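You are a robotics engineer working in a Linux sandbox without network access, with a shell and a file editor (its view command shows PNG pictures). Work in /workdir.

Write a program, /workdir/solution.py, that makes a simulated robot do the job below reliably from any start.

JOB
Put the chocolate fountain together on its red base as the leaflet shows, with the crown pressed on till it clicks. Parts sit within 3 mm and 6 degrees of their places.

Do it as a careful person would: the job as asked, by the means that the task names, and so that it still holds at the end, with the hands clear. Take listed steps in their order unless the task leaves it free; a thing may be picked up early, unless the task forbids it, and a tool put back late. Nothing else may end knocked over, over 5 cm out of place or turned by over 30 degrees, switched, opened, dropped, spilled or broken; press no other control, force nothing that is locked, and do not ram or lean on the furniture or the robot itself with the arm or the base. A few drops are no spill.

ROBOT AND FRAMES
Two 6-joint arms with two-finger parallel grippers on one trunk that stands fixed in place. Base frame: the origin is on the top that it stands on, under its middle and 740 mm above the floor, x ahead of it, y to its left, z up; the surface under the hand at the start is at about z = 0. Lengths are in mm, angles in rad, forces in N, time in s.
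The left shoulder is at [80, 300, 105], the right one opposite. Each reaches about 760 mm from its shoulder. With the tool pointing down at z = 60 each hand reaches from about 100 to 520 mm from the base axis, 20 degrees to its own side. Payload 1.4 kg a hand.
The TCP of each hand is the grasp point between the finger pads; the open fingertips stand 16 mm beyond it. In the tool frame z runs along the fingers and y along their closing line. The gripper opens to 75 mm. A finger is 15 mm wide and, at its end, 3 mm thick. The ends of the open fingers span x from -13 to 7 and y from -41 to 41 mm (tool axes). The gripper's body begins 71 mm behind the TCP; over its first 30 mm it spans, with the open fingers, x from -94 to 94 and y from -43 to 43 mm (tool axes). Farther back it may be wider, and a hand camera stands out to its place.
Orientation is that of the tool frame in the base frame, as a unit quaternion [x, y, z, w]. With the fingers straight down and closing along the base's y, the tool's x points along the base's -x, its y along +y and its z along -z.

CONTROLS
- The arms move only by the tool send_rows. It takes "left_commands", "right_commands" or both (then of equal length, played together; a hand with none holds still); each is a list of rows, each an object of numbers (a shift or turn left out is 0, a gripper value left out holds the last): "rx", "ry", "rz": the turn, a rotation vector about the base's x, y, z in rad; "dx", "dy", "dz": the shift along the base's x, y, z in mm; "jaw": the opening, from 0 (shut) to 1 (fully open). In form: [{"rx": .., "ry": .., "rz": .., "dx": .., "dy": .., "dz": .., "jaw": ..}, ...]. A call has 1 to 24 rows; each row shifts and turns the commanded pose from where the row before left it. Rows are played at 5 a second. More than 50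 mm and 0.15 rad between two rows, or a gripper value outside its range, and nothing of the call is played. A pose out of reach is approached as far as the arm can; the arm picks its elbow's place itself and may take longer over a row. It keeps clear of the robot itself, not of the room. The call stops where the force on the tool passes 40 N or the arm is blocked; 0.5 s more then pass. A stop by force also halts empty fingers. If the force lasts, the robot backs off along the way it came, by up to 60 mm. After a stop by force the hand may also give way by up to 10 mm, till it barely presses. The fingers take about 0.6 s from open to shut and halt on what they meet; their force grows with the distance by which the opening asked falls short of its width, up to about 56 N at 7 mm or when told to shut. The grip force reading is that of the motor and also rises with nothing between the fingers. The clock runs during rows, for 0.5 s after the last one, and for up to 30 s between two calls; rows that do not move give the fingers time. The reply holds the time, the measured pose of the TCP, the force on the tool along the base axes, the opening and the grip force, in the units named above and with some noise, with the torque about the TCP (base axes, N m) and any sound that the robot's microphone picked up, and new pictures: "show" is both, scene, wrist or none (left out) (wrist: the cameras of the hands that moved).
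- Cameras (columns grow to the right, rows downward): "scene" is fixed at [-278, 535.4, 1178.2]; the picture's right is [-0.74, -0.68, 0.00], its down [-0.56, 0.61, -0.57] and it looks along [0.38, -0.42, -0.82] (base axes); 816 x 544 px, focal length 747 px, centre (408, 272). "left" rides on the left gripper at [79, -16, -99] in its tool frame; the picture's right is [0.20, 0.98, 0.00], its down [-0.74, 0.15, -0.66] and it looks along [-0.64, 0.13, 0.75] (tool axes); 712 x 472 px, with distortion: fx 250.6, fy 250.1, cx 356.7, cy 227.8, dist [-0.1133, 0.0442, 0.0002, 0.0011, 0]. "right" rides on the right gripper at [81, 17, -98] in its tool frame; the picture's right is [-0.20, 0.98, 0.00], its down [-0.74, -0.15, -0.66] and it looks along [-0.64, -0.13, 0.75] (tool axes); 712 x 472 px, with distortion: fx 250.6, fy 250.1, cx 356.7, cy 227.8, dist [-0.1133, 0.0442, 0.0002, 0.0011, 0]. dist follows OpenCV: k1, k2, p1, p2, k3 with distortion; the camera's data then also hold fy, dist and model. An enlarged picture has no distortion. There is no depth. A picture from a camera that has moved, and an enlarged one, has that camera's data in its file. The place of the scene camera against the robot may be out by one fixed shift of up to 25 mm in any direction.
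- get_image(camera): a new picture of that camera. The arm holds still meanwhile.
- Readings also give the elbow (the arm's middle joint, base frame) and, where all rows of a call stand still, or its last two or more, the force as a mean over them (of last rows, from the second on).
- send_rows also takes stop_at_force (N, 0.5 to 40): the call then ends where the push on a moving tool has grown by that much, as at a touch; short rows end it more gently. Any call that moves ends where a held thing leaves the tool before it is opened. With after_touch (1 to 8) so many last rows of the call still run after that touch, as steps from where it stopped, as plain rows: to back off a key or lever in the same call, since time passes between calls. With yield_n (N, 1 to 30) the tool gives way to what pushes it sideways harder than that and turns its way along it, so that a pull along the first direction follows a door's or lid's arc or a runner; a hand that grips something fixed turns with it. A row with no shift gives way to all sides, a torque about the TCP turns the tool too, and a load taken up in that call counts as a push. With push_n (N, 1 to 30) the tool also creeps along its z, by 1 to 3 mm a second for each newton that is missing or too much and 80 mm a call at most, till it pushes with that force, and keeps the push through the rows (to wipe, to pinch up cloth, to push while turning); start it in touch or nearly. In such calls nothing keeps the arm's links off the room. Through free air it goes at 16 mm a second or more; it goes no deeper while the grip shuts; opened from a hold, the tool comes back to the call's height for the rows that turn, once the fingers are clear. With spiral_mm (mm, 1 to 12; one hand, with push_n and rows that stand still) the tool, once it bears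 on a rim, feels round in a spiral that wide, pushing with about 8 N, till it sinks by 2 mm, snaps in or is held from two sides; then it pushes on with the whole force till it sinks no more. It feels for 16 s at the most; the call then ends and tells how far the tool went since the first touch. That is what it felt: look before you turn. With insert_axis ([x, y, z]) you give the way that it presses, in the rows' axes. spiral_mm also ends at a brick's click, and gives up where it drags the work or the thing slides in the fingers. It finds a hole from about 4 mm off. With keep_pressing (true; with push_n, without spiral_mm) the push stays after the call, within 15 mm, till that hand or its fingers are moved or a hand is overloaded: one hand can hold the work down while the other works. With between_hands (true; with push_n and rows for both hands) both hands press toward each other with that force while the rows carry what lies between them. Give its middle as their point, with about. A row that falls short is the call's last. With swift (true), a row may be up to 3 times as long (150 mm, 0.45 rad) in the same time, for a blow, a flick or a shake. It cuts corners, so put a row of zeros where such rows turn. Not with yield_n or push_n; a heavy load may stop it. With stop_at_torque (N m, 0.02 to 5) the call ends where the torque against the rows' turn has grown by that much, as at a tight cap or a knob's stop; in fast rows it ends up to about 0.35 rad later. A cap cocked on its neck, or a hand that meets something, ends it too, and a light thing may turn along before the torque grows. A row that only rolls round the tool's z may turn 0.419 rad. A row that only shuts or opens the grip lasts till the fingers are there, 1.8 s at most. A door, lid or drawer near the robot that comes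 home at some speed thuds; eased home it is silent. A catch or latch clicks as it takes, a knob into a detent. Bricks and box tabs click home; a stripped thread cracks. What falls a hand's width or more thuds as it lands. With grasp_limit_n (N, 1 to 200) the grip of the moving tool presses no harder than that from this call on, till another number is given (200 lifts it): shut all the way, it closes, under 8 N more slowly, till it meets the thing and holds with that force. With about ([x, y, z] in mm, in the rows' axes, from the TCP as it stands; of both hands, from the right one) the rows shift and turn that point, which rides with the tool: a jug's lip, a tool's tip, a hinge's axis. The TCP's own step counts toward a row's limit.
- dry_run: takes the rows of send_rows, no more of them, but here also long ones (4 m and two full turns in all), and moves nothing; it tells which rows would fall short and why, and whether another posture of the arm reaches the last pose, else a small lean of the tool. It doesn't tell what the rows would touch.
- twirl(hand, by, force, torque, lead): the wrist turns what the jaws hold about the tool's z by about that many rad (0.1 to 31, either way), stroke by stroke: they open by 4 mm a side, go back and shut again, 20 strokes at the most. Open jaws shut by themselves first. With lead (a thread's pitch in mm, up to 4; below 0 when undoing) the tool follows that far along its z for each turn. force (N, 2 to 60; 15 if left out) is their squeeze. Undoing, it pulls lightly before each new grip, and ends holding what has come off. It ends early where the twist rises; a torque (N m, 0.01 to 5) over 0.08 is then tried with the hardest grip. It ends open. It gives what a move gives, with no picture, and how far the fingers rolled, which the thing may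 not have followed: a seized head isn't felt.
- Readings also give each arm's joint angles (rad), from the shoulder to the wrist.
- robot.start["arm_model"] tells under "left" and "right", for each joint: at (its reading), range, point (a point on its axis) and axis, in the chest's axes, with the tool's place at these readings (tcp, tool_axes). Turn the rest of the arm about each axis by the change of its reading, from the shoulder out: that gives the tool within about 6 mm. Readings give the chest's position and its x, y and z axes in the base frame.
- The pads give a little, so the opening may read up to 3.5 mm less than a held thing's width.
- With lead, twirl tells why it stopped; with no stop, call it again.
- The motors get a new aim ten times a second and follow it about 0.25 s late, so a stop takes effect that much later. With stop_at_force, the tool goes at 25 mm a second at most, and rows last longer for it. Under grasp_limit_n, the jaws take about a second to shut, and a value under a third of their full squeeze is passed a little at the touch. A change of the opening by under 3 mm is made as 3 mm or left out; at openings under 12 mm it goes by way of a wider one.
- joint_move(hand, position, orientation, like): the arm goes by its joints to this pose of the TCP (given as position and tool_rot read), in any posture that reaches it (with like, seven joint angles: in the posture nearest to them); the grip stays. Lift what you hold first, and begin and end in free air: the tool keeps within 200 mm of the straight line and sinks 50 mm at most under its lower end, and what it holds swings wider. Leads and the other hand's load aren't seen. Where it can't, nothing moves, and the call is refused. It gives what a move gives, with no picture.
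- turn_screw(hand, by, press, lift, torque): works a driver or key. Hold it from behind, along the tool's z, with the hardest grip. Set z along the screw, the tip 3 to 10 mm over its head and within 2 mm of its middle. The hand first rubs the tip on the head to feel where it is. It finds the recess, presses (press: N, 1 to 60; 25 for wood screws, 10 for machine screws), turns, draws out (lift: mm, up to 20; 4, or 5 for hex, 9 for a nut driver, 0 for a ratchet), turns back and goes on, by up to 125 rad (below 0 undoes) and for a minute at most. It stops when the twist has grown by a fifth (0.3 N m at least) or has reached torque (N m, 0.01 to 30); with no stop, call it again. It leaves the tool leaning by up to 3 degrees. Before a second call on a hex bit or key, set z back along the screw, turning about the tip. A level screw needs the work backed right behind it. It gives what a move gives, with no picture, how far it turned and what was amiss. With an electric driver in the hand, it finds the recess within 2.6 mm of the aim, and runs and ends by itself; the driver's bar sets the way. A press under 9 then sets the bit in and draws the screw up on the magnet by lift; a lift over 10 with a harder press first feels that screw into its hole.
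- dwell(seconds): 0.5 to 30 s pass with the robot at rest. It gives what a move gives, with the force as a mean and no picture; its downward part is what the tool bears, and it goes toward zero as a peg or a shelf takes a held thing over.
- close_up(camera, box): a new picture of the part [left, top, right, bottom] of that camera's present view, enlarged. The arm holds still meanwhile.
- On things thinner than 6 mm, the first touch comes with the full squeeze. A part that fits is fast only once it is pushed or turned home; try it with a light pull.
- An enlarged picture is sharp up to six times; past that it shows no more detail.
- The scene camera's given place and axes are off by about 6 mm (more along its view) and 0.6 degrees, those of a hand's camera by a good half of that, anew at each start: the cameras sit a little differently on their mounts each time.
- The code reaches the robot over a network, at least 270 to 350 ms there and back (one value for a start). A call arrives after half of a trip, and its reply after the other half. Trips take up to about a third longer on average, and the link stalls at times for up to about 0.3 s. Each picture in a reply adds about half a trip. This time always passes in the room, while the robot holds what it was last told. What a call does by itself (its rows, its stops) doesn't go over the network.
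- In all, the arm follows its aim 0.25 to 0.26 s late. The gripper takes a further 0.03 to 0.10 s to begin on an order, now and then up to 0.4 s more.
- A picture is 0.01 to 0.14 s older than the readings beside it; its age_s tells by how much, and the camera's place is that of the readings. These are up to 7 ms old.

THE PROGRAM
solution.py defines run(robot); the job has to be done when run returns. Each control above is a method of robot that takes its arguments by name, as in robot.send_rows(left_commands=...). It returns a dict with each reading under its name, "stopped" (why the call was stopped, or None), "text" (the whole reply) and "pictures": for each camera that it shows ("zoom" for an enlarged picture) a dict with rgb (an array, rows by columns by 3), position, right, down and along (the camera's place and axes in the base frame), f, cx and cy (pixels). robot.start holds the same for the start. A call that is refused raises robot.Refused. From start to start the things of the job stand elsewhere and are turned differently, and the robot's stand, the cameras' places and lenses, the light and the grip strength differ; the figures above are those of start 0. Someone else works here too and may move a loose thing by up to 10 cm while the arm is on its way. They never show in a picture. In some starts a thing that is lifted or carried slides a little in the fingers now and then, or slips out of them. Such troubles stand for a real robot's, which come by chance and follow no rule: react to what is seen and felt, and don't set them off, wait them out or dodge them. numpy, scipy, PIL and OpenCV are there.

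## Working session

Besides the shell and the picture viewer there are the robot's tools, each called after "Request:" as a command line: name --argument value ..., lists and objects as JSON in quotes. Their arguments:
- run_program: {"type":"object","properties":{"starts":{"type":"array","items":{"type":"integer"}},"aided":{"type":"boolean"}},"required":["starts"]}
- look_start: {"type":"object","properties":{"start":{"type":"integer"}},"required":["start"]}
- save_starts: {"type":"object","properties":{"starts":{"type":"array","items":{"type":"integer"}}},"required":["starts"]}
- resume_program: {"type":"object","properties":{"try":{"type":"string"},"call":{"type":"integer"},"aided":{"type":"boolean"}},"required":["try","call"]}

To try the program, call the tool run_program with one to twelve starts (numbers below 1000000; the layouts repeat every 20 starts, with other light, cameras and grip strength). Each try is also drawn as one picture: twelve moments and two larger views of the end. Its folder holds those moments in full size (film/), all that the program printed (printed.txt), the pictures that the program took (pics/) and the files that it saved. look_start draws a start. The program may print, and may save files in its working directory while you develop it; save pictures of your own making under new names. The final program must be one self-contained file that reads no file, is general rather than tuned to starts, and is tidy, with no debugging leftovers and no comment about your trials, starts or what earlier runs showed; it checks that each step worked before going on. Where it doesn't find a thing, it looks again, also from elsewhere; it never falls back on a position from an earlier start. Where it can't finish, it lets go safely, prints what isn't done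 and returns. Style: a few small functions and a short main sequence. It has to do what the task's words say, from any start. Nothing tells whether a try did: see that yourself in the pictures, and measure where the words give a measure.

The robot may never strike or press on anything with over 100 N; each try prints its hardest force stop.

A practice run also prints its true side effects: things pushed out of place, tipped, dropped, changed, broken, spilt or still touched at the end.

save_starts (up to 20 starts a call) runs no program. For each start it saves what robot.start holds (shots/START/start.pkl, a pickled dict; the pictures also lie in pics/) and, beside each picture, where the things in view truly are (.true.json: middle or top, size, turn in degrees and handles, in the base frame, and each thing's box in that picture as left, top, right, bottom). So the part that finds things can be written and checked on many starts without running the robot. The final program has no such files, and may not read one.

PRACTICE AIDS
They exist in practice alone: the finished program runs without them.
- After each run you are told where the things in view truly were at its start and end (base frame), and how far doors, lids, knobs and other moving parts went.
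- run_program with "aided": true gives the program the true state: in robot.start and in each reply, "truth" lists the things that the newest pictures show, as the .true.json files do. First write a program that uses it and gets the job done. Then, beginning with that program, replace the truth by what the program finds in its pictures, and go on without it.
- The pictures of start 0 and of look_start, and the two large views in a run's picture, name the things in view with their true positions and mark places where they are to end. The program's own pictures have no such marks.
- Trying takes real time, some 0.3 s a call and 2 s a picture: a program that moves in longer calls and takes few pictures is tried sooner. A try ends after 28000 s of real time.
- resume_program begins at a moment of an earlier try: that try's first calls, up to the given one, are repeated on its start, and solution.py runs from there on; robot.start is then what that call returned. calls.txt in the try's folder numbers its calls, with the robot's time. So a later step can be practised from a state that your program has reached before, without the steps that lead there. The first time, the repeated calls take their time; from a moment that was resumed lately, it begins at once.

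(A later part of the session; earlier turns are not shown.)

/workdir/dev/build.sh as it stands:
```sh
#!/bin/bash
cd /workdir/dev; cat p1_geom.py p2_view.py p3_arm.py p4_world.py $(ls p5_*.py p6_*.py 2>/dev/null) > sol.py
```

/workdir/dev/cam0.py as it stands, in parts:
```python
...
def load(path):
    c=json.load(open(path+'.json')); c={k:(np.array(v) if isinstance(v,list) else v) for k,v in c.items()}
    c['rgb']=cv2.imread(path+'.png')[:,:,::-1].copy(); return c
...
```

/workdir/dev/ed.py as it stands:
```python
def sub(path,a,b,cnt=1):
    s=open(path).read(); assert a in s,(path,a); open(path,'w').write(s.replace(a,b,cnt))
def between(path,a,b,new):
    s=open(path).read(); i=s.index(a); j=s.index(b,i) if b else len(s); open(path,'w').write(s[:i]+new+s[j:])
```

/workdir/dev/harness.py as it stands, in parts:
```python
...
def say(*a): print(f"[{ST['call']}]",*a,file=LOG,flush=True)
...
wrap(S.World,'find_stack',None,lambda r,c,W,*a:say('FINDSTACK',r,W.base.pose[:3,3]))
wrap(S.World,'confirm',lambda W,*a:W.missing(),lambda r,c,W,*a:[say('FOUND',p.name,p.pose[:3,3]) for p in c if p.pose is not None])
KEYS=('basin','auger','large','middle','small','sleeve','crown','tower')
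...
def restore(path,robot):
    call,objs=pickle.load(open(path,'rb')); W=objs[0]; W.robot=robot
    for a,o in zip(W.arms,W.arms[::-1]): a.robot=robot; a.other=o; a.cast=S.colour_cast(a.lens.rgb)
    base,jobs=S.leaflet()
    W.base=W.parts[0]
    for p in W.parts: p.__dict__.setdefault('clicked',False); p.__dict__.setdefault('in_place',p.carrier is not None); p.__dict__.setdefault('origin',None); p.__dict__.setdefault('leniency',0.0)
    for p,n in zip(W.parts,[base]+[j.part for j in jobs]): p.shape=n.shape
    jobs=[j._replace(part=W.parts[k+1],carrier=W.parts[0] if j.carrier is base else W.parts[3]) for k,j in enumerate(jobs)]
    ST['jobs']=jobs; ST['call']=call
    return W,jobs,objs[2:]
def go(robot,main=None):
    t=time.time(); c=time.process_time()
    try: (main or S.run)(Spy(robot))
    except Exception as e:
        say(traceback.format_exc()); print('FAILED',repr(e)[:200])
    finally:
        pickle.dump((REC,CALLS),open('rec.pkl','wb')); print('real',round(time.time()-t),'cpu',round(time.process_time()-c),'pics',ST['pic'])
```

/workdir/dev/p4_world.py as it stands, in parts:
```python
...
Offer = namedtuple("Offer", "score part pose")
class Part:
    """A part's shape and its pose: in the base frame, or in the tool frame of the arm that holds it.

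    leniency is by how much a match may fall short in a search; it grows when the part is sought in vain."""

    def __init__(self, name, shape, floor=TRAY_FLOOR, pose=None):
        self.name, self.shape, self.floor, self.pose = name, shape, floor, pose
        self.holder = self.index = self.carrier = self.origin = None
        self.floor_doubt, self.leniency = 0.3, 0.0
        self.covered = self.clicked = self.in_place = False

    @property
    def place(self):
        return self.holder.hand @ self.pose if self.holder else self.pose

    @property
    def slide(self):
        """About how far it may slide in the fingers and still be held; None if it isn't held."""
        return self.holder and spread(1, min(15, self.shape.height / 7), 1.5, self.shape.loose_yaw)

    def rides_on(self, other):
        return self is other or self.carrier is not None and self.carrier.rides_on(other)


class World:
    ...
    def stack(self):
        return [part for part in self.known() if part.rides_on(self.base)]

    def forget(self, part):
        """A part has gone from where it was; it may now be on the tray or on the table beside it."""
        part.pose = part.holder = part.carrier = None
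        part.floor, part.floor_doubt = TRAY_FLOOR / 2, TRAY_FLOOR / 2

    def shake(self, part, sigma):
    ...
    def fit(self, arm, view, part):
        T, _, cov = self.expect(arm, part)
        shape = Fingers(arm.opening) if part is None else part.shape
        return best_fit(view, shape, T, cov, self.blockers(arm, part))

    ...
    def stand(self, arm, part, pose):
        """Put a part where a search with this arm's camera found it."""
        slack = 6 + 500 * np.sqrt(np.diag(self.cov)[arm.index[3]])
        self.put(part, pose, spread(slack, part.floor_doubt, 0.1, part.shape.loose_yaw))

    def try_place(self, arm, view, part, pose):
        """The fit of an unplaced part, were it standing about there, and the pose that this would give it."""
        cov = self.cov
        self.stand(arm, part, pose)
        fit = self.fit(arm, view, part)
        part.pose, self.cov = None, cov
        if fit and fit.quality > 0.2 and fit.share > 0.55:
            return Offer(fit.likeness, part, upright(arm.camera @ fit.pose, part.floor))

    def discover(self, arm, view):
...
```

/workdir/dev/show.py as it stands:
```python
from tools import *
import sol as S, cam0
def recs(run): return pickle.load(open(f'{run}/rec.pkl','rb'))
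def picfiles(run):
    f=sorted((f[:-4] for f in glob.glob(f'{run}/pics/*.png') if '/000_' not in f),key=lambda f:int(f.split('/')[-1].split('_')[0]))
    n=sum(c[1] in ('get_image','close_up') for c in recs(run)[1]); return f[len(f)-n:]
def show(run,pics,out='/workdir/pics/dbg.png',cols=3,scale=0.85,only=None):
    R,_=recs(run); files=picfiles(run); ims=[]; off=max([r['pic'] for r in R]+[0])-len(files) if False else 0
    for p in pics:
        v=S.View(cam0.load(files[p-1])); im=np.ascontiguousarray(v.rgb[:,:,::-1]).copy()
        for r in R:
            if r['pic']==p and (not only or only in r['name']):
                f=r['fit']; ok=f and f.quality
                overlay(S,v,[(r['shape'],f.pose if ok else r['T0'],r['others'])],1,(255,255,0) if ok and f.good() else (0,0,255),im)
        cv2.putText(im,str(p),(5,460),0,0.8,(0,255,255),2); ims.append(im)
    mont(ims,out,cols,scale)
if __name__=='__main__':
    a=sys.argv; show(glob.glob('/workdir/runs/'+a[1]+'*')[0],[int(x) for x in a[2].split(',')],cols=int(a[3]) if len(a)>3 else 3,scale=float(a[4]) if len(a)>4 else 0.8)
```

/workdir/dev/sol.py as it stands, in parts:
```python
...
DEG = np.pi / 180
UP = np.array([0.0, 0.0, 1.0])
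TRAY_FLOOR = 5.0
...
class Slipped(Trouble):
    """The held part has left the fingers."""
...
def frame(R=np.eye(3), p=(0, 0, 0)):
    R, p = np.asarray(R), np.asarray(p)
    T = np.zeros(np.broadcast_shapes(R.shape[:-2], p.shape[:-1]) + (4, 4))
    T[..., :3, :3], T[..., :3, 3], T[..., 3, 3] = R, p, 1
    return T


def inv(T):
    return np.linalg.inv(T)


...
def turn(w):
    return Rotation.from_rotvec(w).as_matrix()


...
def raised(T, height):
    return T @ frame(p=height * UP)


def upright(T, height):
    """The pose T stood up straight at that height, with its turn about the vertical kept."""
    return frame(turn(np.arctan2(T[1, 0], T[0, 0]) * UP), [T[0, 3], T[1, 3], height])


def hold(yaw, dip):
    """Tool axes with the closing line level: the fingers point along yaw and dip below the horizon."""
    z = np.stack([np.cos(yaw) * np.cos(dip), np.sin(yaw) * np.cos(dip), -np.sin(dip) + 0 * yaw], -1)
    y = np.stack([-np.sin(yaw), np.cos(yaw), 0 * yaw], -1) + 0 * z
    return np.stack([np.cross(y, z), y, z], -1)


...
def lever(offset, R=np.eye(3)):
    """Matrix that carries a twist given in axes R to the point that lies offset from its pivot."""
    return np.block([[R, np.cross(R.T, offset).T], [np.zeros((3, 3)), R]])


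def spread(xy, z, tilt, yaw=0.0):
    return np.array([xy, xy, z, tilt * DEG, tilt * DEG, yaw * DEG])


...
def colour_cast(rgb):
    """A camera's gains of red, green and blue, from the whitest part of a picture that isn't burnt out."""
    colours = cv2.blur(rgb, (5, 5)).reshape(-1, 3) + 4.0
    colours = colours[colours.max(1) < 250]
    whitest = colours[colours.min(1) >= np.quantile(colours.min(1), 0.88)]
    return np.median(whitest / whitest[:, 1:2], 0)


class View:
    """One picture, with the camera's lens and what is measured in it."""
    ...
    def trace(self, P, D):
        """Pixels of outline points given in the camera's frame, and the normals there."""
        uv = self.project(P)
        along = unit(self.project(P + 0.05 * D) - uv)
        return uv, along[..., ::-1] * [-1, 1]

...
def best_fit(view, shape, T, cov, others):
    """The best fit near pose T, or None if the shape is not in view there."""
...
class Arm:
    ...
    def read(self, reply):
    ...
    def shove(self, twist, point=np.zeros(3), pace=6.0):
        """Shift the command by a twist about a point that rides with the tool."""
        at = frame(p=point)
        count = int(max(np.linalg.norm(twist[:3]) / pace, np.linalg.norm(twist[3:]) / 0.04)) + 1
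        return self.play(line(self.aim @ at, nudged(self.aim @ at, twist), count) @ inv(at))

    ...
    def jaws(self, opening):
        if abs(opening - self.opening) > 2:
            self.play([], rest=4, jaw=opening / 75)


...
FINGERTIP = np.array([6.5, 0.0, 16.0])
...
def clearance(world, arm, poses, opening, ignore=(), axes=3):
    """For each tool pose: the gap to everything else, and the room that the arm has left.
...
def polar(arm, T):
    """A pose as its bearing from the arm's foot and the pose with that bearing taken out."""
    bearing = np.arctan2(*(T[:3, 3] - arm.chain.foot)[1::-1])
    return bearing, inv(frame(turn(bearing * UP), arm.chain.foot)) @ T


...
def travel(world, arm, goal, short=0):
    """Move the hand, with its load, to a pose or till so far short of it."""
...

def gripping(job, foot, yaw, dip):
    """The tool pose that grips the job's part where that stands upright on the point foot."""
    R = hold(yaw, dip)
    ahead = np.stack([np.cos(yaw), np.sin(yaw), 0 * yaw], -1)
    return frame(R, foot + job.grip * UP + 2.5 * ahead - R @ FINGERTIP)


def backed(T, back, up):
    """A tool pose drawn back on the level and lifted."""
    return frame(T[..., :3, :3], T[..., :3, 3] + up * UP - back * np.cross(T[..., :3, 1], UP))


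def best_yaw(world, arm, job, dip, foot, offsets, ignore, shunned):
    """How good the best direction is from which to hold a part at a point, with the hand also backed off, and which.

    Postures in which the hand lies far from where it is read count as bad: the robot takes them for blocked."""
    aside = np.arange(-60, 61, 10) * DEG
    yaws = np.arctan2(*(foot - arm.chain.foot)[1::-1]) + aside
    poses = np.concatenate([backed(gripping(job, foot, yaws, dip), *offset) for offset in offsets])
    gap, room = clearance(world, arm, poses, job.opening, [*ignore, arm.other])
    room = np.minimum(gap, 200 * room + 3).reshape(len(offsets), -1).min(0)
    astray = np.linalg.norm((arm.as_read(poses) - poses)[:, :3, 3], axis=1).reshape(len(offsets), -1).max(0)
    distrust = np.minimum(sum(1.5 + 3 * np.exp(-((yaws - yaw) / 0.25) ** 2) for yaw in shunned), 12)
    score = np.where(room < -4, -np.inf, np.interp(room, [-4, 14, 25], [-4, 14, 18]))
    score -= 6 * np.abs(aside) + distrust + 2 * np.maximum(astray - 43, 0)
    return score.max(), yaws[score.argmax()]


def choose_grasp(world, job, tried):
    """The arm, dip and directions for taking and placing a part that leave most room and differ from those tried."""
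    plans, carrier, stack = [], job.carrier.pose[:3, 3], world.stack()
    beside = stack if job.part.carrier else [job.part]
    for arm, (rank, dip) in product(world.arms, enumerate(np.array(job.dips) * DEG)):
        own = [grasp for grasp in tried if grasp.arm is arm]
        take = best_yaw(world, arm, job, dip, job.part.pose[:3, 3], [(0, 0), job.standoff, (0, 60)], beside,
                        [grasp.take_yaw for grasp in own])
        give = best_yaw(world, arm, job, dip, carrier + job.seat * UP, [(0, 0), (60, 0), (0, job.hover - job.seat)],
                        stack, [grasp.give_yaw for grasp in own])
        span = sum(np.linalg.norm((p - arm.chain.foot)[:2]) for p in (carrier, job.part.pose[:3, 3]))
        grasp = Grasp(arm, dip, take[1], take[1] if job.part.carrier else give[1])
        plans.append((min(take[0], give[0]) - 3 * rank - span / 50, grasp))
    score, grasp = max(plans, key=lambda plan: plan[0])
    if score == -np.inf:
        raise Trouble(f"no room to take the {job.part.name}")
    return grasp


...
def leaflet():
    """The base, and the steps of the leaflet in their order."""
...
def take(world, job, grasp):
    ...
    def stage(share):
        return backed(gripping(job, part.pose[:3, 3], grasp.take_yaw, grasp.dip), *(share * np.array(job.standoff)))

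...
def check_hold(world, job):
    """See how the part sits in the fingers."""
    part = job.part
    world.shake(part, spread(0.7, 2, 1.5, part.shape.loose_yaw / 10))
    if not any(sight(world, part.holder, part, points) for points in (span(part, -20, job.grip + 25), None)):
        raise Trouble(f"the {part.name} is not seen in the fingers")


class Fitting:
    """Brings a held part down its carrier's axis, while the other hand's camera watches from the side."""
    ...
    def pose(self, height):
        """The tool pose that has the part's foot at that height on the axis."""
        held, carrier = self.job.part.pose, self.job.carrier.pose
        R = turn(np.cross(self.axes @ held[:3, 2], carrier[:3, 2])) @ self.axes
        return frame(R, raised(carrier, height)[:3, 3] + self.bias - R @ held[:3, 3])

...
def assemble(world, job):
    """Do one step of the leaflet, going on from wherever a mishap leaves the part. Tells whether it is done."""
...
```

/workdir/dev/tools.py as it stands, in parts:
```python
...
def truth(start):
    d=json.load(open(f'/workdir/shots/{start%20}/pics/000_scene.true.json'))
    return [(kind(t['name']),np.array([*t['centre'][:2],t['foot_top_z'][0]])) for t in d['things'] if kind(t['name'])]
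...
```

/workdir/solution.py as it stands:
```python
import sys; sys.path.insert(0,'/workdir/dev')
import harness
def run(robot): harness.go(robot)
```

```bash
cd /workdir/dev; cat > t_lean.py <<'E'
from show import *
import sys
def redo(run,names,after,truth,limit=400):
    R,C=recs(run); files=picfiles(run); kinds=[c[1] for c in C if c[1] in('get_image','close_up')]
    out=[]; views={}
    for r in R:
        if r['name'] in names and r['call']>after and not r['held'] and np.sqrt(np.trace(r['cov'][:3,:3]))>10 and len(out)<limit:
            if r['pic'] not in views: views={r['pic']:S.View(cam0.load(files[r['pic']-1]),cast[r['side']])}
            v=views[r['pic']]; T=S.raised(r['T0'],3)
            root=S.lever(np.zeros(3),T[:3,:3])*S.spread(0,4.5,6,0)
            f=S.best_fit(v,r['shape'],T,r['cov']+root@root.T,r['others'])
            if not f or f.quality<0.2 or f.share<0.55: continue
            P=r['cam']@f.pose; old=r['fit']
            out.append((r['name'],kinds[r['pic']-1],min(np.linalg.norm(P[:2,3]-t) for t in truth[r['name']])<40,round(f.likeness,2),round(old.likeness,2) if old and old.quality else 0,r['pic'],P[:3,3].round(),round(np.degrees(np.arccos(P[2,2])),1)))
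    return out
if __name__=='__main__':
    run='/workdir/runs/027_start811'
    cast={s:S.colour_cast(cam0.load(f'{run}/pics/000_{s}')['rgb']) for s in('left','right')}
    for o in redo(run,['basin'],71,{'basin':[[272,121]]},45): print(o)
E
time python3 t_lean.py
```

```text
('basin', 'get_image', np.True_, np.float64(0.48), np.float64(0.39), 21, array([271., 120.,  10.]), np.float64(5.0))
('basin', 'close_up', np.True_, np.float64(0.49), np.float64(0.23), 22, array([270., 121.,  12.]), np.float64(4.6))
('basin', 'get_image', np.True_, np.float64(0.55), np.float64(0.24), 23, array([269., 121.,  13.]), np.float64(5.1))
('basin', 'get_image', np.True_, np.float64(0.45), np.float64(0.23), 25, array([267., 114.,  16.]), np.float64(4.1))
('basin', 'get_image', np.True_, np.float64(0.49), np.float64(0.29), 26, array([269., 121.,  13.]), np.float64(4.6))
('basin', 'get_image', np.True_, np.float64(0.46), np.float64(0.21), 29, array([268., 114.,  14.]), np.float64(4.6))
('basin', 'get_image', np.True_, np.float64(0.46), np.float64(0.21), 29, array([268., 114.,  14.]), np.float64(4.6))
('basin', 'get_image', np.True_, np.float64(0.48), np.float64(0.27), 34, array([268., 121.,  12.]), np.float64(5.1))
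('basin', 'get_image', np.True_, np.float64(0.4), np.float64(0.2), 38, array([269., 116.,  13.]), np.float64(4.2))
('basin', 'get_image', np.True_, np.float64(0.42), np.float64(0.2), 39, array([267., 114.,  14.]), np.float64(4.3))
('basin', 'get_image', np.True_, np.float64(0.41), np.float64(0.21), 39, array([267., 114.,  14.]), np.float64(4.2))
('basin', 'get_image', np.True_, np.float64(0.54), np.float64(0.24), 43, array([268., 122.,  14.]), np.float64(5.1))
('basin', 'get_image', np.True_, np.float64(0.45), np.float64(0.22), 45, array([267., 113.,  16.]), np.float64(4.3))
('basin', 'get_image', np.True_, np.float64(0.49), np.float64(0.29), 46, array([269., 121.,  14.]), np.float64(4.6))
('basin', 'close_up', np.True_, np.float64(0.49), np.float64(0.2), 47, array([269., 122.,  13.]), np.float64(5.0))
('basin', 'get_image', np.True_, np.float64(0.45), np.float64(0.22), 50, array([267., 113.,  15.]), np.float64(4.5))
('basin', 'get_image', np.True_, np.float64(0.45), np.float64(0.22), 50, array([267., 113.,  15.]), np.float64(4.5))
('basin', 'get_image', np.True_, np.float64(0.47), np.float64(0.27), 55, array([268., 121.,  13.]), np.float64(4.9))
('basin', 'close_up', np.True_, np.float64(0.46), np.float64(0.21), 56, array([268., 121.,  13.]), np.float64(5.1))
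('basin', 'get_image', np.True_, np.float64(0.38), np.float64(0.23), 60, array([269., 116.,  13.]), np.float64(4.3))
('basin', 'get_image', np.True_, np.float64(0.33), np.float64(0.19), 60, array([276., 131.,   2.]), np.float64(3.3))
('basin', 'get_image', np.True_, np.float64(0.41), np.float64(0.19), 61, array([266., 113.,  14.]), np.float64(4.4))
('basin', 'get_image', np.True_, np.float64(0.4), np.float64(0.19), 61, array([266., 113.,  14.]), np.float64(4.4))
('basin', 'get_image', np.True_, np.float64(0.54), np.float64(0.28), 65, array([268., 122.,  14.]), np.float64(5.2))
('basin', 'close_up', np.True_, np.float64(0.48), np.float64(0.17), 66, array([269., 122.,  14.]), np.float64(5.1))
('basin', 'get_image', np.True_, np.float64(0.48), np.float64(0.24), 68, array([267., 113.,  16.]), np.float64(4.2))
('basin', 'close_up', np.True_, np.float64(0.47), np.float64(0.14), 69, array([267., 114.,  16.]), np.float64(4.6))
('basin', 'get_image', np.True_, np.float64(0.48), np.float64(0.31), 70, array([269., 122.,  14.]), np.float64(4.4))
('basin', 'close_up', np.True_, np.float64(0.51), np.float64(0.2), 71, array([269., 122.,  14.]), np.float64(5.0))
('basin', 'get_image', np.True_, np.float64(0.46), np.float64(0.2), 74, array([268., 113.,  15.]), np.float64(4.5))
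('basin', 'get_image', np.True_, np.float64(0.47), np.float64(0.26), 79, array([268., 122.,  13.]), np.float64(4.9))
('basin', 'close_up', np.True_, np.float64(0.45), np.float64(0.21), 80, array([268., 122.,  13.]), np.float64(5.1))
('basin', 'get_image', np.True_, np.float64(0.39), np.float64(0.24), 84, array([268., 115.,  14.]), np.float64(4.5))
('basin', 'get_image', np.True_, np.float64(0.39), np.float64(0.2), 84, array([268., 114.,  14.]), np.float64(4.5))
('basin', 'close_up', np.True_, np.float64(0.4), np.float64(0.15), 85, array([268., 115.,  14.]), np.float64(5.1))
('basin', 'get_image', np.True_, np.float64(0.41), np.float64(0.2), 86, array([267., 113.,  14.]), np.float64(4.4))
('basin', 'get_image', np.True_, np.float64(0.41), np.float64(0.19), 86, array([267., 113.,  14.]), np.float64(4.3))
('basin', 'get_image', np.True_, np.float64(0.55), np.float64(0.26), 90, array([268., 122.,  14.]), np.float64(5.1))
('basin', 'close_up', np.True_, np.float64(0.48), np.float64(0.16), 91, array([269., 122.,  14.]), np.float64(5.0))
('basin', 'get_image', np.True_, np.float64(0.44), np.float64(0.22), 93, array([267., 113.,  15.]), np.float64(4.3))
('basin', 'close_up', np.True_, np.float64(0.46), np.float64(0.13), 94, array([267., 114.,  15.]), np.float64(4.7))
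('basin', 'get_image', np.True_, np.float64(0.48), np.float64(0.31), 95, array([268., 121.,  14.]), np.float64(4.7))
('basin', 'close_up', np.True_, np.float64(0.49), np.float64(0.16), 96, array([269., 122.,  14.]), np.float64(5.1))
('basin', 'get_image', np.False_, np.float64(0.25), np.float64(0.14), 97, array([436.,  84.,  -2.]), np.float64(40.5))
('basin', 'get_image', np.True_, np.float64(0.45), np.float64(0.2), 99, array([267., 113.,  15.]), np.float64(4.6))
real	0m34.257s
user	0m33.765s
sys	0m0.579s
```

```bash
cd /workdir/dev; python3 - <<'E'
from ed import sub
sub('p4_world.py','''    leniency is by how much a match may fall short in a search; it grows when the part is sought in vain."""''',
'''    A search expects it at the height floor, give or take floor_doubt, and upright within lean degrees.
    leniency is by how much a match may fall short in a search; it grows when the part is sought in vain."""''')
sub('p4_world.py',"self.floor_doubt, self.leniency = 0.3, 0.0","self.floor_doubt, self.lean, self.leniency = 0.3, 0.1, 0.0")
sub('p4_world.py','''        """A part has gone from where it was; it may now be on the tray or on the table beside it."""
        part.pose = part.holder = part.carrier = None
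        part.floor, part.floor_doubt = TRAY_FLOOR / 2, TRAY_FLOOR / 2
''','''        """A part has gone from where it was. It may be on a tray or the table; a flat one may lean on something."""
        part.pose = part.holder = part.carrier = None
        flat = part.shape.radius > part.shape.height
        part.floor, part.floor_doubt, part.lean = (TRAY_FLOOR, 5.0, 6.0) if flat else (2.5, 2.5, 0.1)
''')
sub('p4_world.py',"spread(slack, part.floor_doubt, 0.1, part.shape.loose_yaw)","spread(slack, part.floor_doubt, part.lean, part.shape.loose_yaw)")
sub('p4_world.py','''        if fit and fit.quality > 0.2 and fit.share > 0.55:
            return Offer(fit.likeness, part, upright(arm.camera @ fit.pose, part.floor))
''','''        if fit and fit.quality > 0.2 and fit.share > 0.55 and fit.surprise < 40:
            found = arm.camera @ fit.pose
            return Offer(fit.likeness, part, found if part.lean > 1 else upright(found, part.floor))
''')
sub('p5_plan.py','''def gripping(job, foot, yaw, dip):
    """The tool pose that grips the job's part where that stands upright on the point foot."""
    R = hold(yaw, dip)
    ahead = np.stack([np.cos(yaw), np.sin(yaw), 0 * yaw], -1)
    return frame(R, foot + job.grip * UP + 2.5 * ahead - R @ FINGERTIP)
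''','''def gripping(job, pose, yaw, dip):
    """The tool pose that grips the job's part at a pose. The hand leans with the part, but not toward the table."""
    ahead, axis = hold(yaw, 0.0)[..., 2], pose[:3, 2]
    R = turn(np.cross(UP, axis - np.minimum(ahead @ axis, 0)[..., None] * ahead)) @ hold(yaw, dip)
    return frame(R, raised(pose, job.grip)[:3, 3] + 2.5 * ahead - R @ FINGERTIP)
''')
sub('p5_plan.py','''def best_yaw(world, arm, job, dip, foot, offsets, ignore, shunned):
    """How good the best direction is from which to hold a part at a point, with the hand also backed off, and which.
''','''def best_yaw(world, arm, job, dip, pose, offsets, ignore, shunned):
    """How good the best direction is from which to hold a part at a pose, with the hand also backed off, and which.
''')
sub('p5_plan.py','''    yaws = np.arctan2(*(foot - arm.chain.foot)[1::-1]) + aside
    poses = np.concatenate([backed(gripping(job, foot, yaws, dip), *offset) for offset in offsets])
''','''    yaws = polar(arm, pose)[0] + aside
    poses = np.concatenate([backed(gripping(job, pose, yaws, dip), *offset) for offset in offsets])
''')
sub('p5_plan.py','''    score = np.where(room < -4, -np.inf, np.interp(room, [-4, 14, 25], [-4, 14, 18]))
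    score -= 6 * np.abs(aside) + distrust + 2 * np.maximum(astray - 43, 0)
''','''    leaning_back = np.maximum(-hold(yaws, 0.0)[..., 2] @ pose[:3, 2] / DEG - 1, 0)
    score = np.where(room < -4, -np.inf, np.interp(room, [-4, 14, 25], [-4, 14, 18]))
    score -= 6 * np.abs(aside) + distrust + leaning_back + 2 * np.maximum(astray - 43, 0)
''')
sub('p5_plan.py','''    plans, carrier, stack = [], job.carrier.pose[:3, 3], world.stack()''','''    plans, seat, stack = [], raised(job.carrier.pose, job.seat), world.stack()''')
sub('p5_plan.py','''        take = best_yaw(world, arm, job, dip, job.part.pose[:3, 3], [(0, 0), job.standoff, (0, 60)], beside,
                        [grasp.take_yaw for grasp in own])
        give = best_yaw(world, arm, job, dip, carrier + job.seat * UP, [(0, 0), (60, 0), (0, job.hover - job.seat)],
                        stack, [grasp.give_yaw for grasp in own])
        span = sum(np.linalg.norm((p - arm.chain.foot)[:2]) for p in (carrier, job.part.pose[:3, 3]))
''','''        take = best_yaw(world, arm, job, dip, job.part.pose, [(0, 0), job.standoff, (0, 60)], beside,
                        [grasp.take_yaw for grasp in own])
        give = best_yaw(world, arm, job, dip, seat, [(0, 0), (60, 0), (0, job.hover - job.seat)], stack,
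                        [grasp.give_yaw for grasp in own])
        span = sum(np.linalg.norm(pose[:2, 3] - arm.chain.foot[:2]) for pose in (seat, job.part.pose))
''')
sub('p6_job.py',"gripping(job, part.pose[:3, 3], grasp.take_yaw, grasp.dip)","gripping(job, part.pose, grasp.take_yaw, grasp.dip)")
sub('harness.py',"p.__dict__.setdefault('leniency',0.0)","p.__dict__.setdefault('leniency',0.0); p.__dict__.setdefault('lean',0.1)")
sub('harness.py',"say('FOUND',p.name,p.pose[:3,3])","say('FOUND',p.name,p.pose[:3,3],p.pose[:2,2]*57.3)")
E
bash build.sh; cat > w_811.py <<'E'
import sys; sys.path.insert(0,'/workdir/dev')
import harness; from harness import S, np
def main(robot):
    W,jobs,_=harness.restore('/workdir/runs/027_start811/snap_1.pkl',robot)
    for a in W.arms: a.read(robot.start); a.aim=a.reading
    W.forget(jobs[0].part)
    print(S.assemble(W,jobs[0]))
def run(robot): harness.go(robot,main)
E
cp w_811.py ../solution.py; python3 - <<'E'
import sol as S, numpy as np
b,j=S.leaflet()
P=S.frame(S.turn([0,0.1,0]),[300,0,5])
np.set_printoptions(precision=2,suppress=True)
for y in (0.0,np.pi,np.pi/2): T=S.gripping(j[3],P,y,0.6); print(T[:3,2],T[:3,1],(S.inv(P)@T@np.r_[S.FINGERTIP,1]))
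print(S.gripping(j[3],P,np.array([0.0,1,2]),0.6).shape)
E
```

```text
[ 0.76  0.   -0.64] [0. 1. 0.] [ 2.49  0.   27.25  1.  ]
[-0.83  0.   -0.56] [-0. -1.  0.] [-2.49  0.   26.75  1.  ]
[-0.06  0.83 -0.56] [-1.   0.   0.1] [-0.   2.5 27.   1. ]
(3, 4, 4)
```

Request:
resume_program --try "027_start811" --call 71 --aided true

```text
start 811: the program ran to its end; ended at 268 s after 95 calls; force stops 0; side effects: none; picture: runs/028_start811/film.png
truly, at the start (base frame, mm): red fountain base middle [290.0, -50.0, 54.0], turned -90.0 degrees; steel fountain basin middle [300.0, 165.0, 24.0], turned 180.0 degrees; white spiral auger middle [375.0, -290.0, 88.0], turned 180.0 degrees; cream fountain tower middle [375.0, -213.0, 100.0], turned -180.0 degrees; large steel tier middle [260.0, -403.0, 22.0], turned -180.0 degrees; red spacer sleeve middle [375.0, -365.0, 20.0], turned -180.0 degrees; middle steel tier middle [258.0, -250.0, 22.0], turned -180.0 degrees; red spacer sleeve middle [375.0, -438.0, 20.0], turned 180.0 degrees; small steel tier middle [355.0, 325.0, 22.0], turned -180.0 degrees; cream fountain crown middle [240.0, 325.0, 20.0], turned 180.0 degrees; brown tower tray middle [300.0, -325.0, 12.0], turned -180.0 degrees; brown basin tray middle [300.0, 225.0, 7.0], turned -180.0 degrees; fountain leaflet middle [583.0, -56.0, 133.0], turned -95.0 degrees
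truly, at the end (base frame, mm): red fountain base middle [290.0, -50.0, 54.0], turned -90.0 degrees; steel fountain basin middle [290.0, -51.0, 89.0], turned 173.0 degrees; white spiral auger middle [375.0, -290.0, 88.0], turned 180.0 degrees; cream fountain tower middle [375.0, -213.0, 100.0], turned -180.0 degrees; large steel tier middle [260.0, -403.0, 22.0], turned -180.0 degrees; red spacer sleeve middle [375.0, -365.0, 20.0], turned -180.0 degrees; middle steel tier middle [258.0, -250.0, 22.0], turned -180.0 degrees; red spacer sleeve middle [375.0, -438.0, 20.0], turned 180.0 degrees; small steel tier middle [355.0, 325.0, 22.0], turned -180.0 degrees; cream fountain crown middle [240.0, 325.0, 20.0], turned -180.0 degrees; brown tower tray middle [300.0, -325.0, 12.0], turned -180.0 degrees; brown basin tray middle [300.0, 225.0, 7.0], turned -180.0 degrees; fountain leaflet middle [583.0, -56.0, 133.0], turned -95.0 degrees
True
real 179 cpu 30 pics 28
```

```bash
cd /workdir/dev; cat > w_drop.py <<'E'
import sys, zlib; sys.path.insert(0,'/workdir/dev')
import harness; from harness import S, np
def main(robot):
    rng=np.random.default_rng(zlib.crc32(robot.start['pictures']['scene']['rgb'].tobytes()))
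    todo={'basin','large tier','middle tier','small tier'}
    approach=S.Fitting.approach
    def approach2(F):
        part,arm=F.job.part,F.arm
        if part.name not in todo: return approach(F)
        todo.discard(part.name)
        arm.shove(np.r_[40*S.UP,0,0,0],pace=4); S.check_hold(F.world,F.job)
        to=np.arctan2(*(F.job.carrier.pose-part.place)[1::-1,3])
        for _ in range(8):
            a=to+rng.normal()*(0.5 if part.name=='basin' else 1.2); d=rng.uniform(30,90)
            goal=S.frame(p=[d*np.cos(a),d*np.sin(a),rng.uniform(10,60)])@arm.hand
            if S.clearance(F.world,arm,goal[None],arm.opening)[0][0]<8: continue
            try: S.travel(F.world,arm,goal); break
            except S.Trouble: pass
        harness.say('PRINT DROP',part.name,part.place[:3,3])
        arm.load=None; arm.jaws(min(75,arm.opening+16)); arm.jaws(0); arm.load=part
        t=harness.CALLS[-1][3].get('truth') or []
        harness.say('PRINT LIES',[(x['centre'],x['tilt']) for x in t if part.name.split()[0] in x['name'] and 'tray' not in x['name']])
        raise S.Slipped('test drop')
    S.Fitting.approach=approach2
    S.run(robot)
def run(robot): harness.go(robot,main)
E
cp w_drop.py ../solution.py
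```

```text
(no output)
```

Request:
run_program --starts '[820,821,822,823,824,825,826,828,830,831]' --aided true

```text
start 820: the program ran to its end; ended at 1481 s after 930 calls; force stops 0; side effects: none; picture: runs/029_start820/film.png
truly, at the start (base frame, mm): red fountain base middle [290.0, -50.0, 54.0], turned -90.0 degrees; steel fountain basin middle [303.0, 179.0, 24.0], turned 179.0 degrees; white spiral auger middle [375.0, -290.0, 88.0], turned 180.0 degrees; cream fountain tower middle [375.0, -213.0, 100.0], turned -180.0 degrees; large steel tier middle [260.0, -403.0, 22.0], turned -180.0 degrees; red spacer sleeve middle [375.0, -365.0, 20.0], turned -180.0 degrees; middle steel tier middle [258.0, -250.0, 22.0], turned -180.0 degrees; red spacer sleeve middle [375.0, -438.0, 20.0], turned 180.0 degrees; small steel tier middle [360.0, 338.0, 22.0], turned 179.0 degrees; cream fountain crown middle [245.0, 340.0, 20.0], turned 179.0 degrees; brown tower tray middle [300.0, -325.0, 12.0], turned -180.0 degrees; brown basin tray middle [304.0, 239.0, 7.0], turned 179.0 degrees; fountain leaflet middle [565.0, 46.0, 133.0], turned -88.0 degrees; yellow t-shirt middle [345.0, 245.0, -223.0], its own corners (two of the hem, then the upper outer ends) [[140.0, 396.0, -223.0], [140.0, 94.0, -222.0], [446.0, 15.0, -222.0], [446.0, 475.0, -222.0]], the middle of its top edge [525.0, 245.0, -223.0], 100% lying open
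truly, at the end (base frame, mm): red fountain base middle [290.0, -50.0, 54.0], turned -90.0 degrees; steel fountain basin middle [290.0, -50.0, 89.0], turned -176.0 degrees; cream fountain tower middle [291.0, -51.0, 169.0], turned -177.0 degrees; large steel tier middle [292.0, -51.0, 138.0], turned -77.0 degrees; middle steel tier middle [291.0, -50.0, 184.0], turned -117.0 degrees; small steel tier middle [292.0, -51.0, 230.0], turned 164.0 degrees; cream fountain crown middle [291.0, -51.0, 264.0], turned 73.0 degrees; brown tower tray middle [300.0, -325.0, 12.0], turned -180.0 degrees; brown basin tray middle [304.0, 239.0, 7.0], turned 179.0 degrees
[67] test drop
[348] test drop
[556] test drop
[758] test drop
[770] the small tier is not where it was
[930] The fountain is put together.
real 1789 cpu 112 pics 192

start 821: the program ran to its end; ended at 1388 s after 934 calls; force stops 0; side effects: none; picture: runs/029_start821/film.png
truly, at the start (base frame, mm): red fountain base middle [290.0, -50.0, 54.0], turned -90.0 degrees; steel fountain basin middle [308.0, 178.0, 24.0], turned 178.0 degrees; white spiral auger middle [375.0, -290.0, 88.0], turned 180.0 degrees; cream fountain tower middle [375.0, -213.0, 100.0], turned -180.0 degrees; large steel tier middle [260.0, -403.0, 22.0], turned -180.0 degrees; red spacer sleeve middle [375.0, -365.0, 20.0], turned -180.0 degrees; middle steel tier middle [258.0, -250.0, 22.0], turned -180.0 degrees; red spacer sleeve middle [375.0, -438.0, 20.0], turned 180.0 degrees; small steel tier middle [368.0, 336.0, 22.0], turned 178.0 degrees; cream fountain crown middle [253.0, 339.0, 20.0], turned 178.0 degrees; brown tower tray middle [300.0, -325.0, 12.0], turned -180.0 degrees; brown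 basin tray middle [310.0, 238.0, 7.0], turned 178.0 degrees; fountain leaflet middle [565.0, -101.0, 133.0], turned -94.0 degrees
truly, at the end (base frame, mm): red fountain base middle [290.0, -50.0, 54.0], turned -90.0 degrees; steel fountain basin middle [290.0, -50.0, 89.0], turned -168.0 degrees; cream fountain tower middle [290.0, -50.0, 169.0], turned -180.0 degrees; large steel tier middle [290.0, -50.0, 138.0], turned -63.0 degrees; middle steel tier middle [290.0, -50.0, 184.0], turned -104.0 degrees; small steel tier middle [290.0, -50.0, 230.0], turned 131.0 degrees; cream fountain crown middle [290.0, -50.0, 264.0], turned 82.0 degrees; brown tower tray middle [300.0, -325.0, 12.0], turned 180.0 degrees; brown basin tray middle [310.0, 237.0, 7.0], turned 178.0 degrees
[60] test drop
[348] test drop
[571] test drop
[770] test drop
[934] The fountain is put together.
real 1816 cpu 111 pics 192

start 822: the program ran to its end; ended at 1894 s after 1238 calls; force stops 0; side effects: none; picture: runs/029_start822/film.png
truly, at the start (base frame, mm): red fountain base middle [290.0, 200.0, 54.0], turned -90.0 degrees; steel fountain basin middle [332.0, 430.0, 24.0], turned -173.0 degrees; white spiral auger middle [375.0, -40.0, 88.0], turned 180.0 degrees; cream fountain tower middle [375.0, 37.0, 100.0], turned -180.0 degrees; large steel tier middle [260.0, -153.0, 22.0], turned -180.0 degrees; red spacer sleeve middle [375.0, -115.0, 20.0], turned -180.0 degrees; middle steel tier middle [258.0, 0.0, 22.0], turned -180.0 degrees; red spacer sleeve middle [375.0, -188.0, 20.0], turned 180.0 degrees; small steel tier middle [368.0, 596.0, 22.0], turned -173.0 degrees; cream fountain crown middle [253.0, 582.0, 20.0], turned -173.0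 degrees; fountain leaflet middle [583.0, 175.0, 133.0], turned -90.0 degrees; brown basin tray middle [325.0, 490.0, 7.0], turned -173.0 degrees; brown tower tray middle [300.0, -75.0, 12.0], turned -180.0 degrees
truly, at the end (base frame, mm): red fountain base middle [290.0, 200.0, 54.0], turned -90.0 degrees; steel fountain basin middle [291.0, 200.0, 89.0], turned 117.0 degrees; cream fountain tower middle [291.0, 201.0, 169.0], turned 137.0 degrees; large steel tier middle [291.0, 201.0, 138.0], turned -146.0 degrees; middle steel tier middle [292.0, 201.0, 184.0], turned -161.0 degrees; red spacer sleeve middle [292.0, 201.0, 216.0], turned -156.0 degrees; small steel tier middle [328.0, 559.0, 22.0], turned -174.0 degrees; cream fountain crown middle [254.0, 582.0, 20.0], turned -173.0 degrees; brown basin tray middle [325.0, 490.0, 7.0], turned -173.0 degrees
[57] test drop
[343] test drop
[535] test drop
[731] test drop
[840] the small tier is not to be found
[951] the small tier is not to be found
[1070] the small tier is not where it was
[1152] the small tier is not where it was
[1234] the small tier is not where it was
[1238] Not in place: small tier, crown
real 1927 cpu 154 pics 263

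start 823: the program ran to its end; ended at 1390 s after 899 calls; force stops 0; side effects: none; picture: runs/029_start823/film.png
truly, at the start (base frame, mm): red fountain base middle [290.0, -50.0, 54.0], turned -90.0 degrees; steel fountain basin middle [310.0, 210.0, 24.0], turned 179.0 degrees; white spiral auger middle [375.0, -290.0, 88.0], turned 180.0 degrees; cream fountain tower middle [375.0, -213.0, 100.0], turned -180.0 degrees; large steel tier middle [260.0, -403.0, 22.0], turned -180.0 degrees; red spacer sleeve middle [375.0, -365.0, 20.0], turned -180.0 degrees; middle steel tier middle [258.0, -250.0, 22.0], turned -180.0 degrees; red spacer sleeve middle [375.0, -438.0, 20.0], turned 180.0 degrees; small steel tier middle [369.0, 369.0, 22.0], turned 179.0 degrees; cream fountain crown middle [254.0, 371.0, 20.0], turned 179.0 degrees; brown basin tray middle [312.0, 270.0, 7.0], turned 179.0 degrees; brown tower tray middle [300.0, -325.0, 12.0], turned -180.0 degrees; fountain leaflet middle [586.0, -37.0, 133.0], turned -88.0 degrees
truly, at the end (base frame, mm): red fountain base middle [290.0, -50.0, 54.0], turned -90.0 degrees; steel fountain basin middle [290.0, -50.0, 89.0], turned 159.0 degrees; cream fountain tower middle [290.0, -50.0, 169.0], turned -177.0 degrees; large steel tier middle [291.0, -50.0, 138.0], turned -95.0 degrees; middle steel tier middle [291.0, -50.0, 184.0], turned 166.0 degrees; small steel tier middle [291.0, -50.0, 230.0], turned 123.0 degrees; cream fountain crown middle [290.0, -50.0, 264.0], turned 60.0 degrees; brown tower tray middle [301.0, -325.0, 12.0], turned 180.0 degrees; brown basin tray middle [312.0, 270.0, 7.0], turned 179.0 degrees
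[65] test drop
[340] test drop
[549] test drop
[739] test drop
[899] The fountain is put together.
real 1702 cpu 110 pics 187

start 824: the program ran to its end; ended at 1418 s after 937 calls; force stops 0; side effects: none; picture: runs/029_start824/film.png
truly, at the start (base frame, mm): red fountain base middle [290.0, -50.0, 54.0], turned -90.0 degrees; steel fountain basin middle [329.0, 193.0, 24.0], turned -173.0 degrees; white spiral auger middle [375.0, -290.0, 88.0], turned 180.0 degrees; cream fountain tower middle [375.0, -213.0, 100.0], turned -180.0 degrees; large steel tier middle [260.0, -403.0, 22.0], turned -180.0 degrees; red spacer sleeve middle [375.0, -365.0, 20.0], turned -180.0 degrees; middle steel tier middle [258.0, -250.0, 22.0], turned -180.0 degrees; red spacer sleeve middle [375.0, -438.0, 20.0], turned 180.0 degrees; small steel tier middle [364.0, 359.0, 22.0], turned -173.0 degrees; cream fountain crown middle [249.0, 345.0, 20.0], turned -173.0 degrees; brown basin tray middle [322.0, 253.0, 7.0], turned -173.0 degrees; brown tower tray middle [300.0, -325.0, 12.0], turned -180.0 degrees; fountain leaflet middle [586.0, -42.0, 133.0], turned -93.0 degrees
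truly, at the end (base frame, mm): red fountain base middle [290.0, -50.0, 54.0], turned -90.0 degrees; steel fountain basin middle [290.0, -50.0, 89.0], turned 174.0 degrees; cream fountain tower middle [290.0, -50.0, 169.0], turned -180.0 degrees; large steel tier middle [290.0, -51.0, 138.0], turned -111.0 degrees; middle steel tier middle [291.0, -50.0, 184.0], turned -95.0 degrees; small steel tier middle [291.0, -51.0, 230.0], turned 102.0 degrees; cream fountain crown middle [290.0, -50.0, 264.0], turned 91.0 degrees; brown tower tray middle [300.0, -325.0, 12.0], turned 180.0 degrees; brown basin tray middle [322.0, 252.0, 7.0], turned -173.0 degrees
[59] test drop
[72] the basin is not where it was
[367] test drop
[574] test drop
[773] test drop
[937] The fountain is put together.
real 1770 cpu 112 pics 194

start 825: the program ran to its end; ended at 1422 s after 918 calls; force stops 0; side effects: none; picture: runs/029_start825/film.png
truly, at the start (base frame, mm): red fountain base middle [290.0, 150.0, 54.0], turned -90.0 degrees; steel fountain basin middle [300.0, 365.0, 24.0], turned 180.0 degrees; white spiral auger middle [375.0, -90.0, 88.0], turned 180.0 degrees; cream fountain tower middle [375.0, -13.0, 100.0], turned -180.0 degrees; large steel tier middle [260.0, -203.0, 22.0], turned -180.0 degrees; red spacer sleeve middle [375.0, -165.0, 20.0], turned -180.0 degrees; middle steel tier middle [258.0, -50.0, 22.0], turned -180.0 degrees; red spacer sleeve middle [375.0, -238.0, 20.0], turned 180.0 degrees; small steel tier middle [355.0, 525.0, 22.0], turned -180.0 degrees; cream fountain crown middle [240.0, 525.0, 20.0], turned 180.0 degrees; brown basin tray middle [300.0, 425.0, 7.0], turned -180.0 degrees; fountain leaflet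 middle [558.0, 132.0, 133.0], turned -90.0 degrees; brown tower tray middle [300.0, -125.0, 12.0], turned -180.0 degrees; folded red t-shirt middle [492.0, -306.0, -215.0], turned -91.0 degrees
truly, at the end (base frame, mm): red fountain base middle [290.0, 150.0, 54.0], turned -90.0 degrees; steel fountain basin middle [290.0, 151.0, 89.0], turned 118.0 degrees; cream fountain tower middle [289.0, 151.0, 169.0], turned 173.0 degrees; large steel tier middle [290.0, 151.0, 138.0], turned 150.0 degrees; middle steel tier middle [290.0, 151.0, 184.0], turned -168.0 degrees; small steel tier middle [290.0, 151.0, 230.0], turned 47.0 degrees; cream fountain crown middle [289.0, 151.0, 264.0], turned 97.0 degrees; brown basin tray middle [300.0, 425.0, 7.0], turned 180.0 degrees; brown tower tray middle [300.0, -125.0, 12.0], turned 180.0 degrees
[75] test drop
[362] test drop
[573] test drop
[760] test drop
[918] The fountain is put together.
real 1755 cpu 111 pics 193

start 826: the program ran to its end; ended at 1660 s after 1041 calls; force stops 0; side effects: none; picture: runs/029_start826/film.png
truly, at the start (base frame, mm): red fountain base middle [290.0, -50.0, 54.0], turned -90.0 degrees; steel fountain basin middle [307.0, 195.0, 24.0], turned 179.0 degrees; white spiral auger middle [375.0, -290.0, 88.0], turned 180.0 degrees; cream fountain tower middle [375.0, -213.0, 100.0], turned -180.0 degrees; large steel tier middle [260.0, -403.0, 22.0], turned -180.0 degrees; red spacer sleeve middle [375.0, -365.0, 20.0], turned -180.0 degrees; middle steel tier middle [258.0, -250.0, 22.0], turned -180.0 degrees; red spacer sleeve middle [375.0, -438.0, 20.0], turned 180.0 degrees; small steel tier middle [365.0, 354.0, 22.0], turned 179.0 degrees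; cream fountain crown middle [250.0, 356.0, 20.0], turned 179.0 degrees; brown basin tray middle [308.0, 255.0, 7.0], turned 179.0 degrees; brown tower tray middle [300.0, -325.0, 12.0], turned -180.0 degrees; fountain leaflet middle [569.0, 29.0, 133.0], turned -95.0 degrees
truly, at the end (base frame, mm): red fountain base middle [290.0, -50.0, 54.0], turned -90.0 degrees; steel fountain basin middle [290.0, -51.0, 89.0], turned 171.0 degrees; cream fountain tower middle [291.0, -51.0, 169.0], turned -180.0 degrees; large steel tier middle [291.0, -51.0, 138.0], turned -97.0 degrees; red spacer sleeve middle [290.0, -50.0, 170.0], turned -119.0 degrees; middle steel tier middle [291.0, -51.0, 184.0], turned -94.0 degrees; red spacer sleeve middle [290.0, -51.0, 216.0], turned -109.0 degrees; small steel tier middle [328.0, 341.0, 22.0], turned 12.0 degrees; cream fountain crown middle [249.0, 356.0, 20.0], turned 178.0 degrees; brown tower tray middle [300.0, -325.0, 12.0], turned 180.0 degrees; brown basin tray middle [308.0, 255.0, 7.0], turned 179.0 degrees
[65] test drop
[328] test drop
[533] test drop
[733] test drop
[827] the small tier is not to be found
[923] the small tier is not to be found
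[1027] the small tier is not to be found
[1039] no room to take the small tier
[1039] no room to take the small tier
[1041] Not in place: small tier, crown
real 1800 cpu 142 pics 230

start 828: the program ran to its end; ended at 1858 s after 1168 calls; force stops 0; side effects: none; picture: runs/029_start828/film.png
truly, at the start (base frame, mm): red fountain base middle [290.0, 100.0, 54.0], turned -90.0 degrees; steel fountain basin middle [318.0, 333.0, 24.0], turned -176.0 degrees; white spiral auger middle [375.0, -140.0, 88.0], turned 180.0 degrees; cream fountain tower middle [375.0, -63.0, 100.0], turned -180.0 degrees; large steel tier middle [260.0, -253.0, 22.0], turned -180.0 degrees; red spacer sleeve middle [375.0, -215.0, 20.0], turned -180.0 degrees; middle steel tier middle [258.0, -100.0, 22.0], turned -180.0 degrees; red spacer sleeve middle [375.0, -288.0, 20.0], turned 180.0 degrees; small steel tier middle [362.0, 496.0, 22.0], turned -176.0 degrees; cream fountain crown middle [248.0, 489.0, 20.0], turned -176.0 degrees; brown basin tray middle [314.0, 393.0, 7.0], turned -176.0 degrees; brown tower tray middle [300.0, -175.0, 12.0], turned -180.0 degrees; fountain leaflet middle [563.0, 124.0, 133.0], turned -91.0 degrees
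truly, at the end (base frame, mm): red fountain base middle [290.0, 100.0, 54.0], turned -90.0 degrees; steel fountain basin middle [290.0, 100.0, 89.0], turned 104.0 degrees; cream fountain tower middle [290.0, 100.0, 169.0], turned -168.0 degrees; large steel tier middle [290.0, 100.0, 138.0], turned -150.0 degrees; red spacer sleeve middle [290.0, 99.0, 216.0], turned -162.0 degrees; middle steel tier middle [290.0, 100.0, 184.0], turned 142.0 degrees; small steel tier middle [313.0, 426.0, 22.0], turned 5.0 degrees; cream fountain crown middle [248.0, 489.0, 20.0], turned -176.0 degrees; brown basin tray middle [314.0, 393.0, 7.0], turned -176.0 degrees; brown tower tray middle [300.0, -175.0, 12.0], turned -180.0 degrees
[70] test drop
[334] test drop
[541] test drop
[656] the hand does not get to the second sleeve
[760] test drop
[854] the small tier is not to be found
[955] the small tier is not to be found
[1062] the small tier is not to be found
[1166] no room to take the small tier
[1166] no room to take the small tier
[1168] Not in place: small tier, crown
real 1921 cpu 157 pics 269

start 830: the program ran to its end; ended at 1273 s after 815 calls; force stops 0; side effects: none; picture: runs/029_start830/film.png
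truly, at the start (base frame, mm): red fountain base middle [290.0, -50.0, 54.0], turned -90.0 degrees; steel fountain basin middle [312.0, 222.0, 24.0], turned 180.0 degrees; white spiral auger middle [375.0, -290.0, 88.0], turned 180.0 degrees; cream fountain tower middle [375.0, -213.0, 100.0], turned -180.0 degrees; large steel tier middle [260.0, -403.0, 22.0], turned -180.0 degrees; red spacer sleeve middle [375.0, -365.0, 20.0], turned -180.0 degrees; middle steel tier middle [258.0, -250.0, 22.0], turned -180.0 degrees; red spacer sleeve middle [375.0, -438.0, 20.0], turned 180.0 degrees; small steel tier middle [369.0, 381.0, 22.0], turned 180.0 degrees; cream fountain crown middle [254.0, 382.0, 20.0], turned 180.0 degrees; brown basin tray middle [313.0, 282.0, 7.0], turned 180.0 degrees; brown tower tray middle [300.0, -325.0, 12.0], turned -180.0 degrees; fountain leaflet middle [569.0, 17.0, 133.0], turned -86.0 degrees
truly, at the end (base frame, mm): red fountain base middle [290.0, -50.0, 54.0], turned -90.0 degrees; steel fountain basin middle [291.0, -50.0, 89.0], turned -163.0 degrees; cream fountain tower middle [291.0, -50.0, 169.0], turned -177.0 degrees; large steel tier middle [291.0, -50.0, 138.0], turned -103.0 degrees; red spacer sleeve middle [291.0, -50.0, 216.0], turned -123.0 degrees; middle steel tier middle [292.0, -50.0, 184.0], turned -92.0 degrees; small steel tier middle [477.0, 380.0, 17.0], turned -176.0 degrees; cream fountain crown middle [254.0, 382.0, 20.0], turned 180.0 degrees; brown tower tray middle [300.0, -325.0, 12.0], turned 180.0 degrees; brown basin tray middle [313.0, 282.0, 7.0], turned 180.0 degrees
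[61] test drop
[346] test drop
[543] test drop
[741] test drop
[813] no room to take the small tier
[813] no room to take the small tier
[813] no room to take the small tier
[813] no room to take the small tier
[813] no room to take the small tier
[815] Not in place: small tier, crown
real 1502 cpu 104 pics 171

start 831: the program ran to its end; ended at 1359 s after 820 calls; force stops 0; side effects: none; picture: runs/029_start831/film.png
truly, at the start (base frame, mm): red fountain base middle [290.0, -50.0, 54.0], turned -90.0 degrees; steel fountain basin middle [300.0, 165.0, 24.0], turned 180.0 degrees; white spiral auger middle [375.0, -290.0, 88.0], turned 180.0 degrees; cream fountain tower middle [375.0, -213.0, 100.0], turned -180.0 degrees; large steel tier middle [260.0, -403.0, 22.0], turned -180.0 degrees; red spacer sleeve middle [375.0, -365.0, 20.0], turned -180.0 degrees; middle steel tier middle [258.0, -250.0, 22.0], turned -180.0 degrees; red spacer sleeve middle [375.0, -438.0, 20.0], turned 180.0 degrees; small steel tier middle [355.0, 325.0, 22.0], turned -180.0 degrees; cream fountain crown middle [240.0, 325.0, 20.0], turned 180.0 degrees; brown tower tray middle [300.0, -325.0, 12.0], turned -180.0 degrees; brown basin tray middle [300.0, 225.0, 7.0], turned -180.0 degrees; fountain leaflet middle [583.0, -56.0, 133.0], turned -95.0 degrees
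truly, at the end (base frame, mm): red fountain base middle [290.0, -50.0, 54.0], turned -90.0 degrees; steel fountain basin middle [290.0, -50.0, 89.0], turned 158.0 degrees; cream fountain tower middle [290.0, -50.0, 169.0], turned -177.0 degrees; large steel tier middle [342.0, -382.0, 41.0], turned -180.0 degrees; red spacer sleeve middle [377.0, -366.0, 20.0], turned -179.0 degrees; middle steel tier middle [258.0, -250.0, 22.0], turned 180.0 degrees; red spacer sleeve middle [381.0, -439.0, 20.0], turned -180.0 degrees; small steel tier middle [355.0, 325.0, 22.0], turned -180.0 degrees; cream fountain crown middle [240.0, 325.0, 20.0], turned -180.0 degrees; brown tower tray middle [300.0, -325.0, 12.0], turned 180.0 degrees; brown basin tray middle [300.0, 225.0, 7.0], turned -180.0 degrees
[67] test drop
[341] test drop
[437] the large tier is not to be found
[531] the large tier is not to be found
[626] the large tier is not to be found
[723] the large tier is not to be found
[818] the large tier is not to be found
[820] Not in place: large tier, first sleeve, middle tier, second sleeve, small tier, crown
real 1321 cpu 118 pics 185
```

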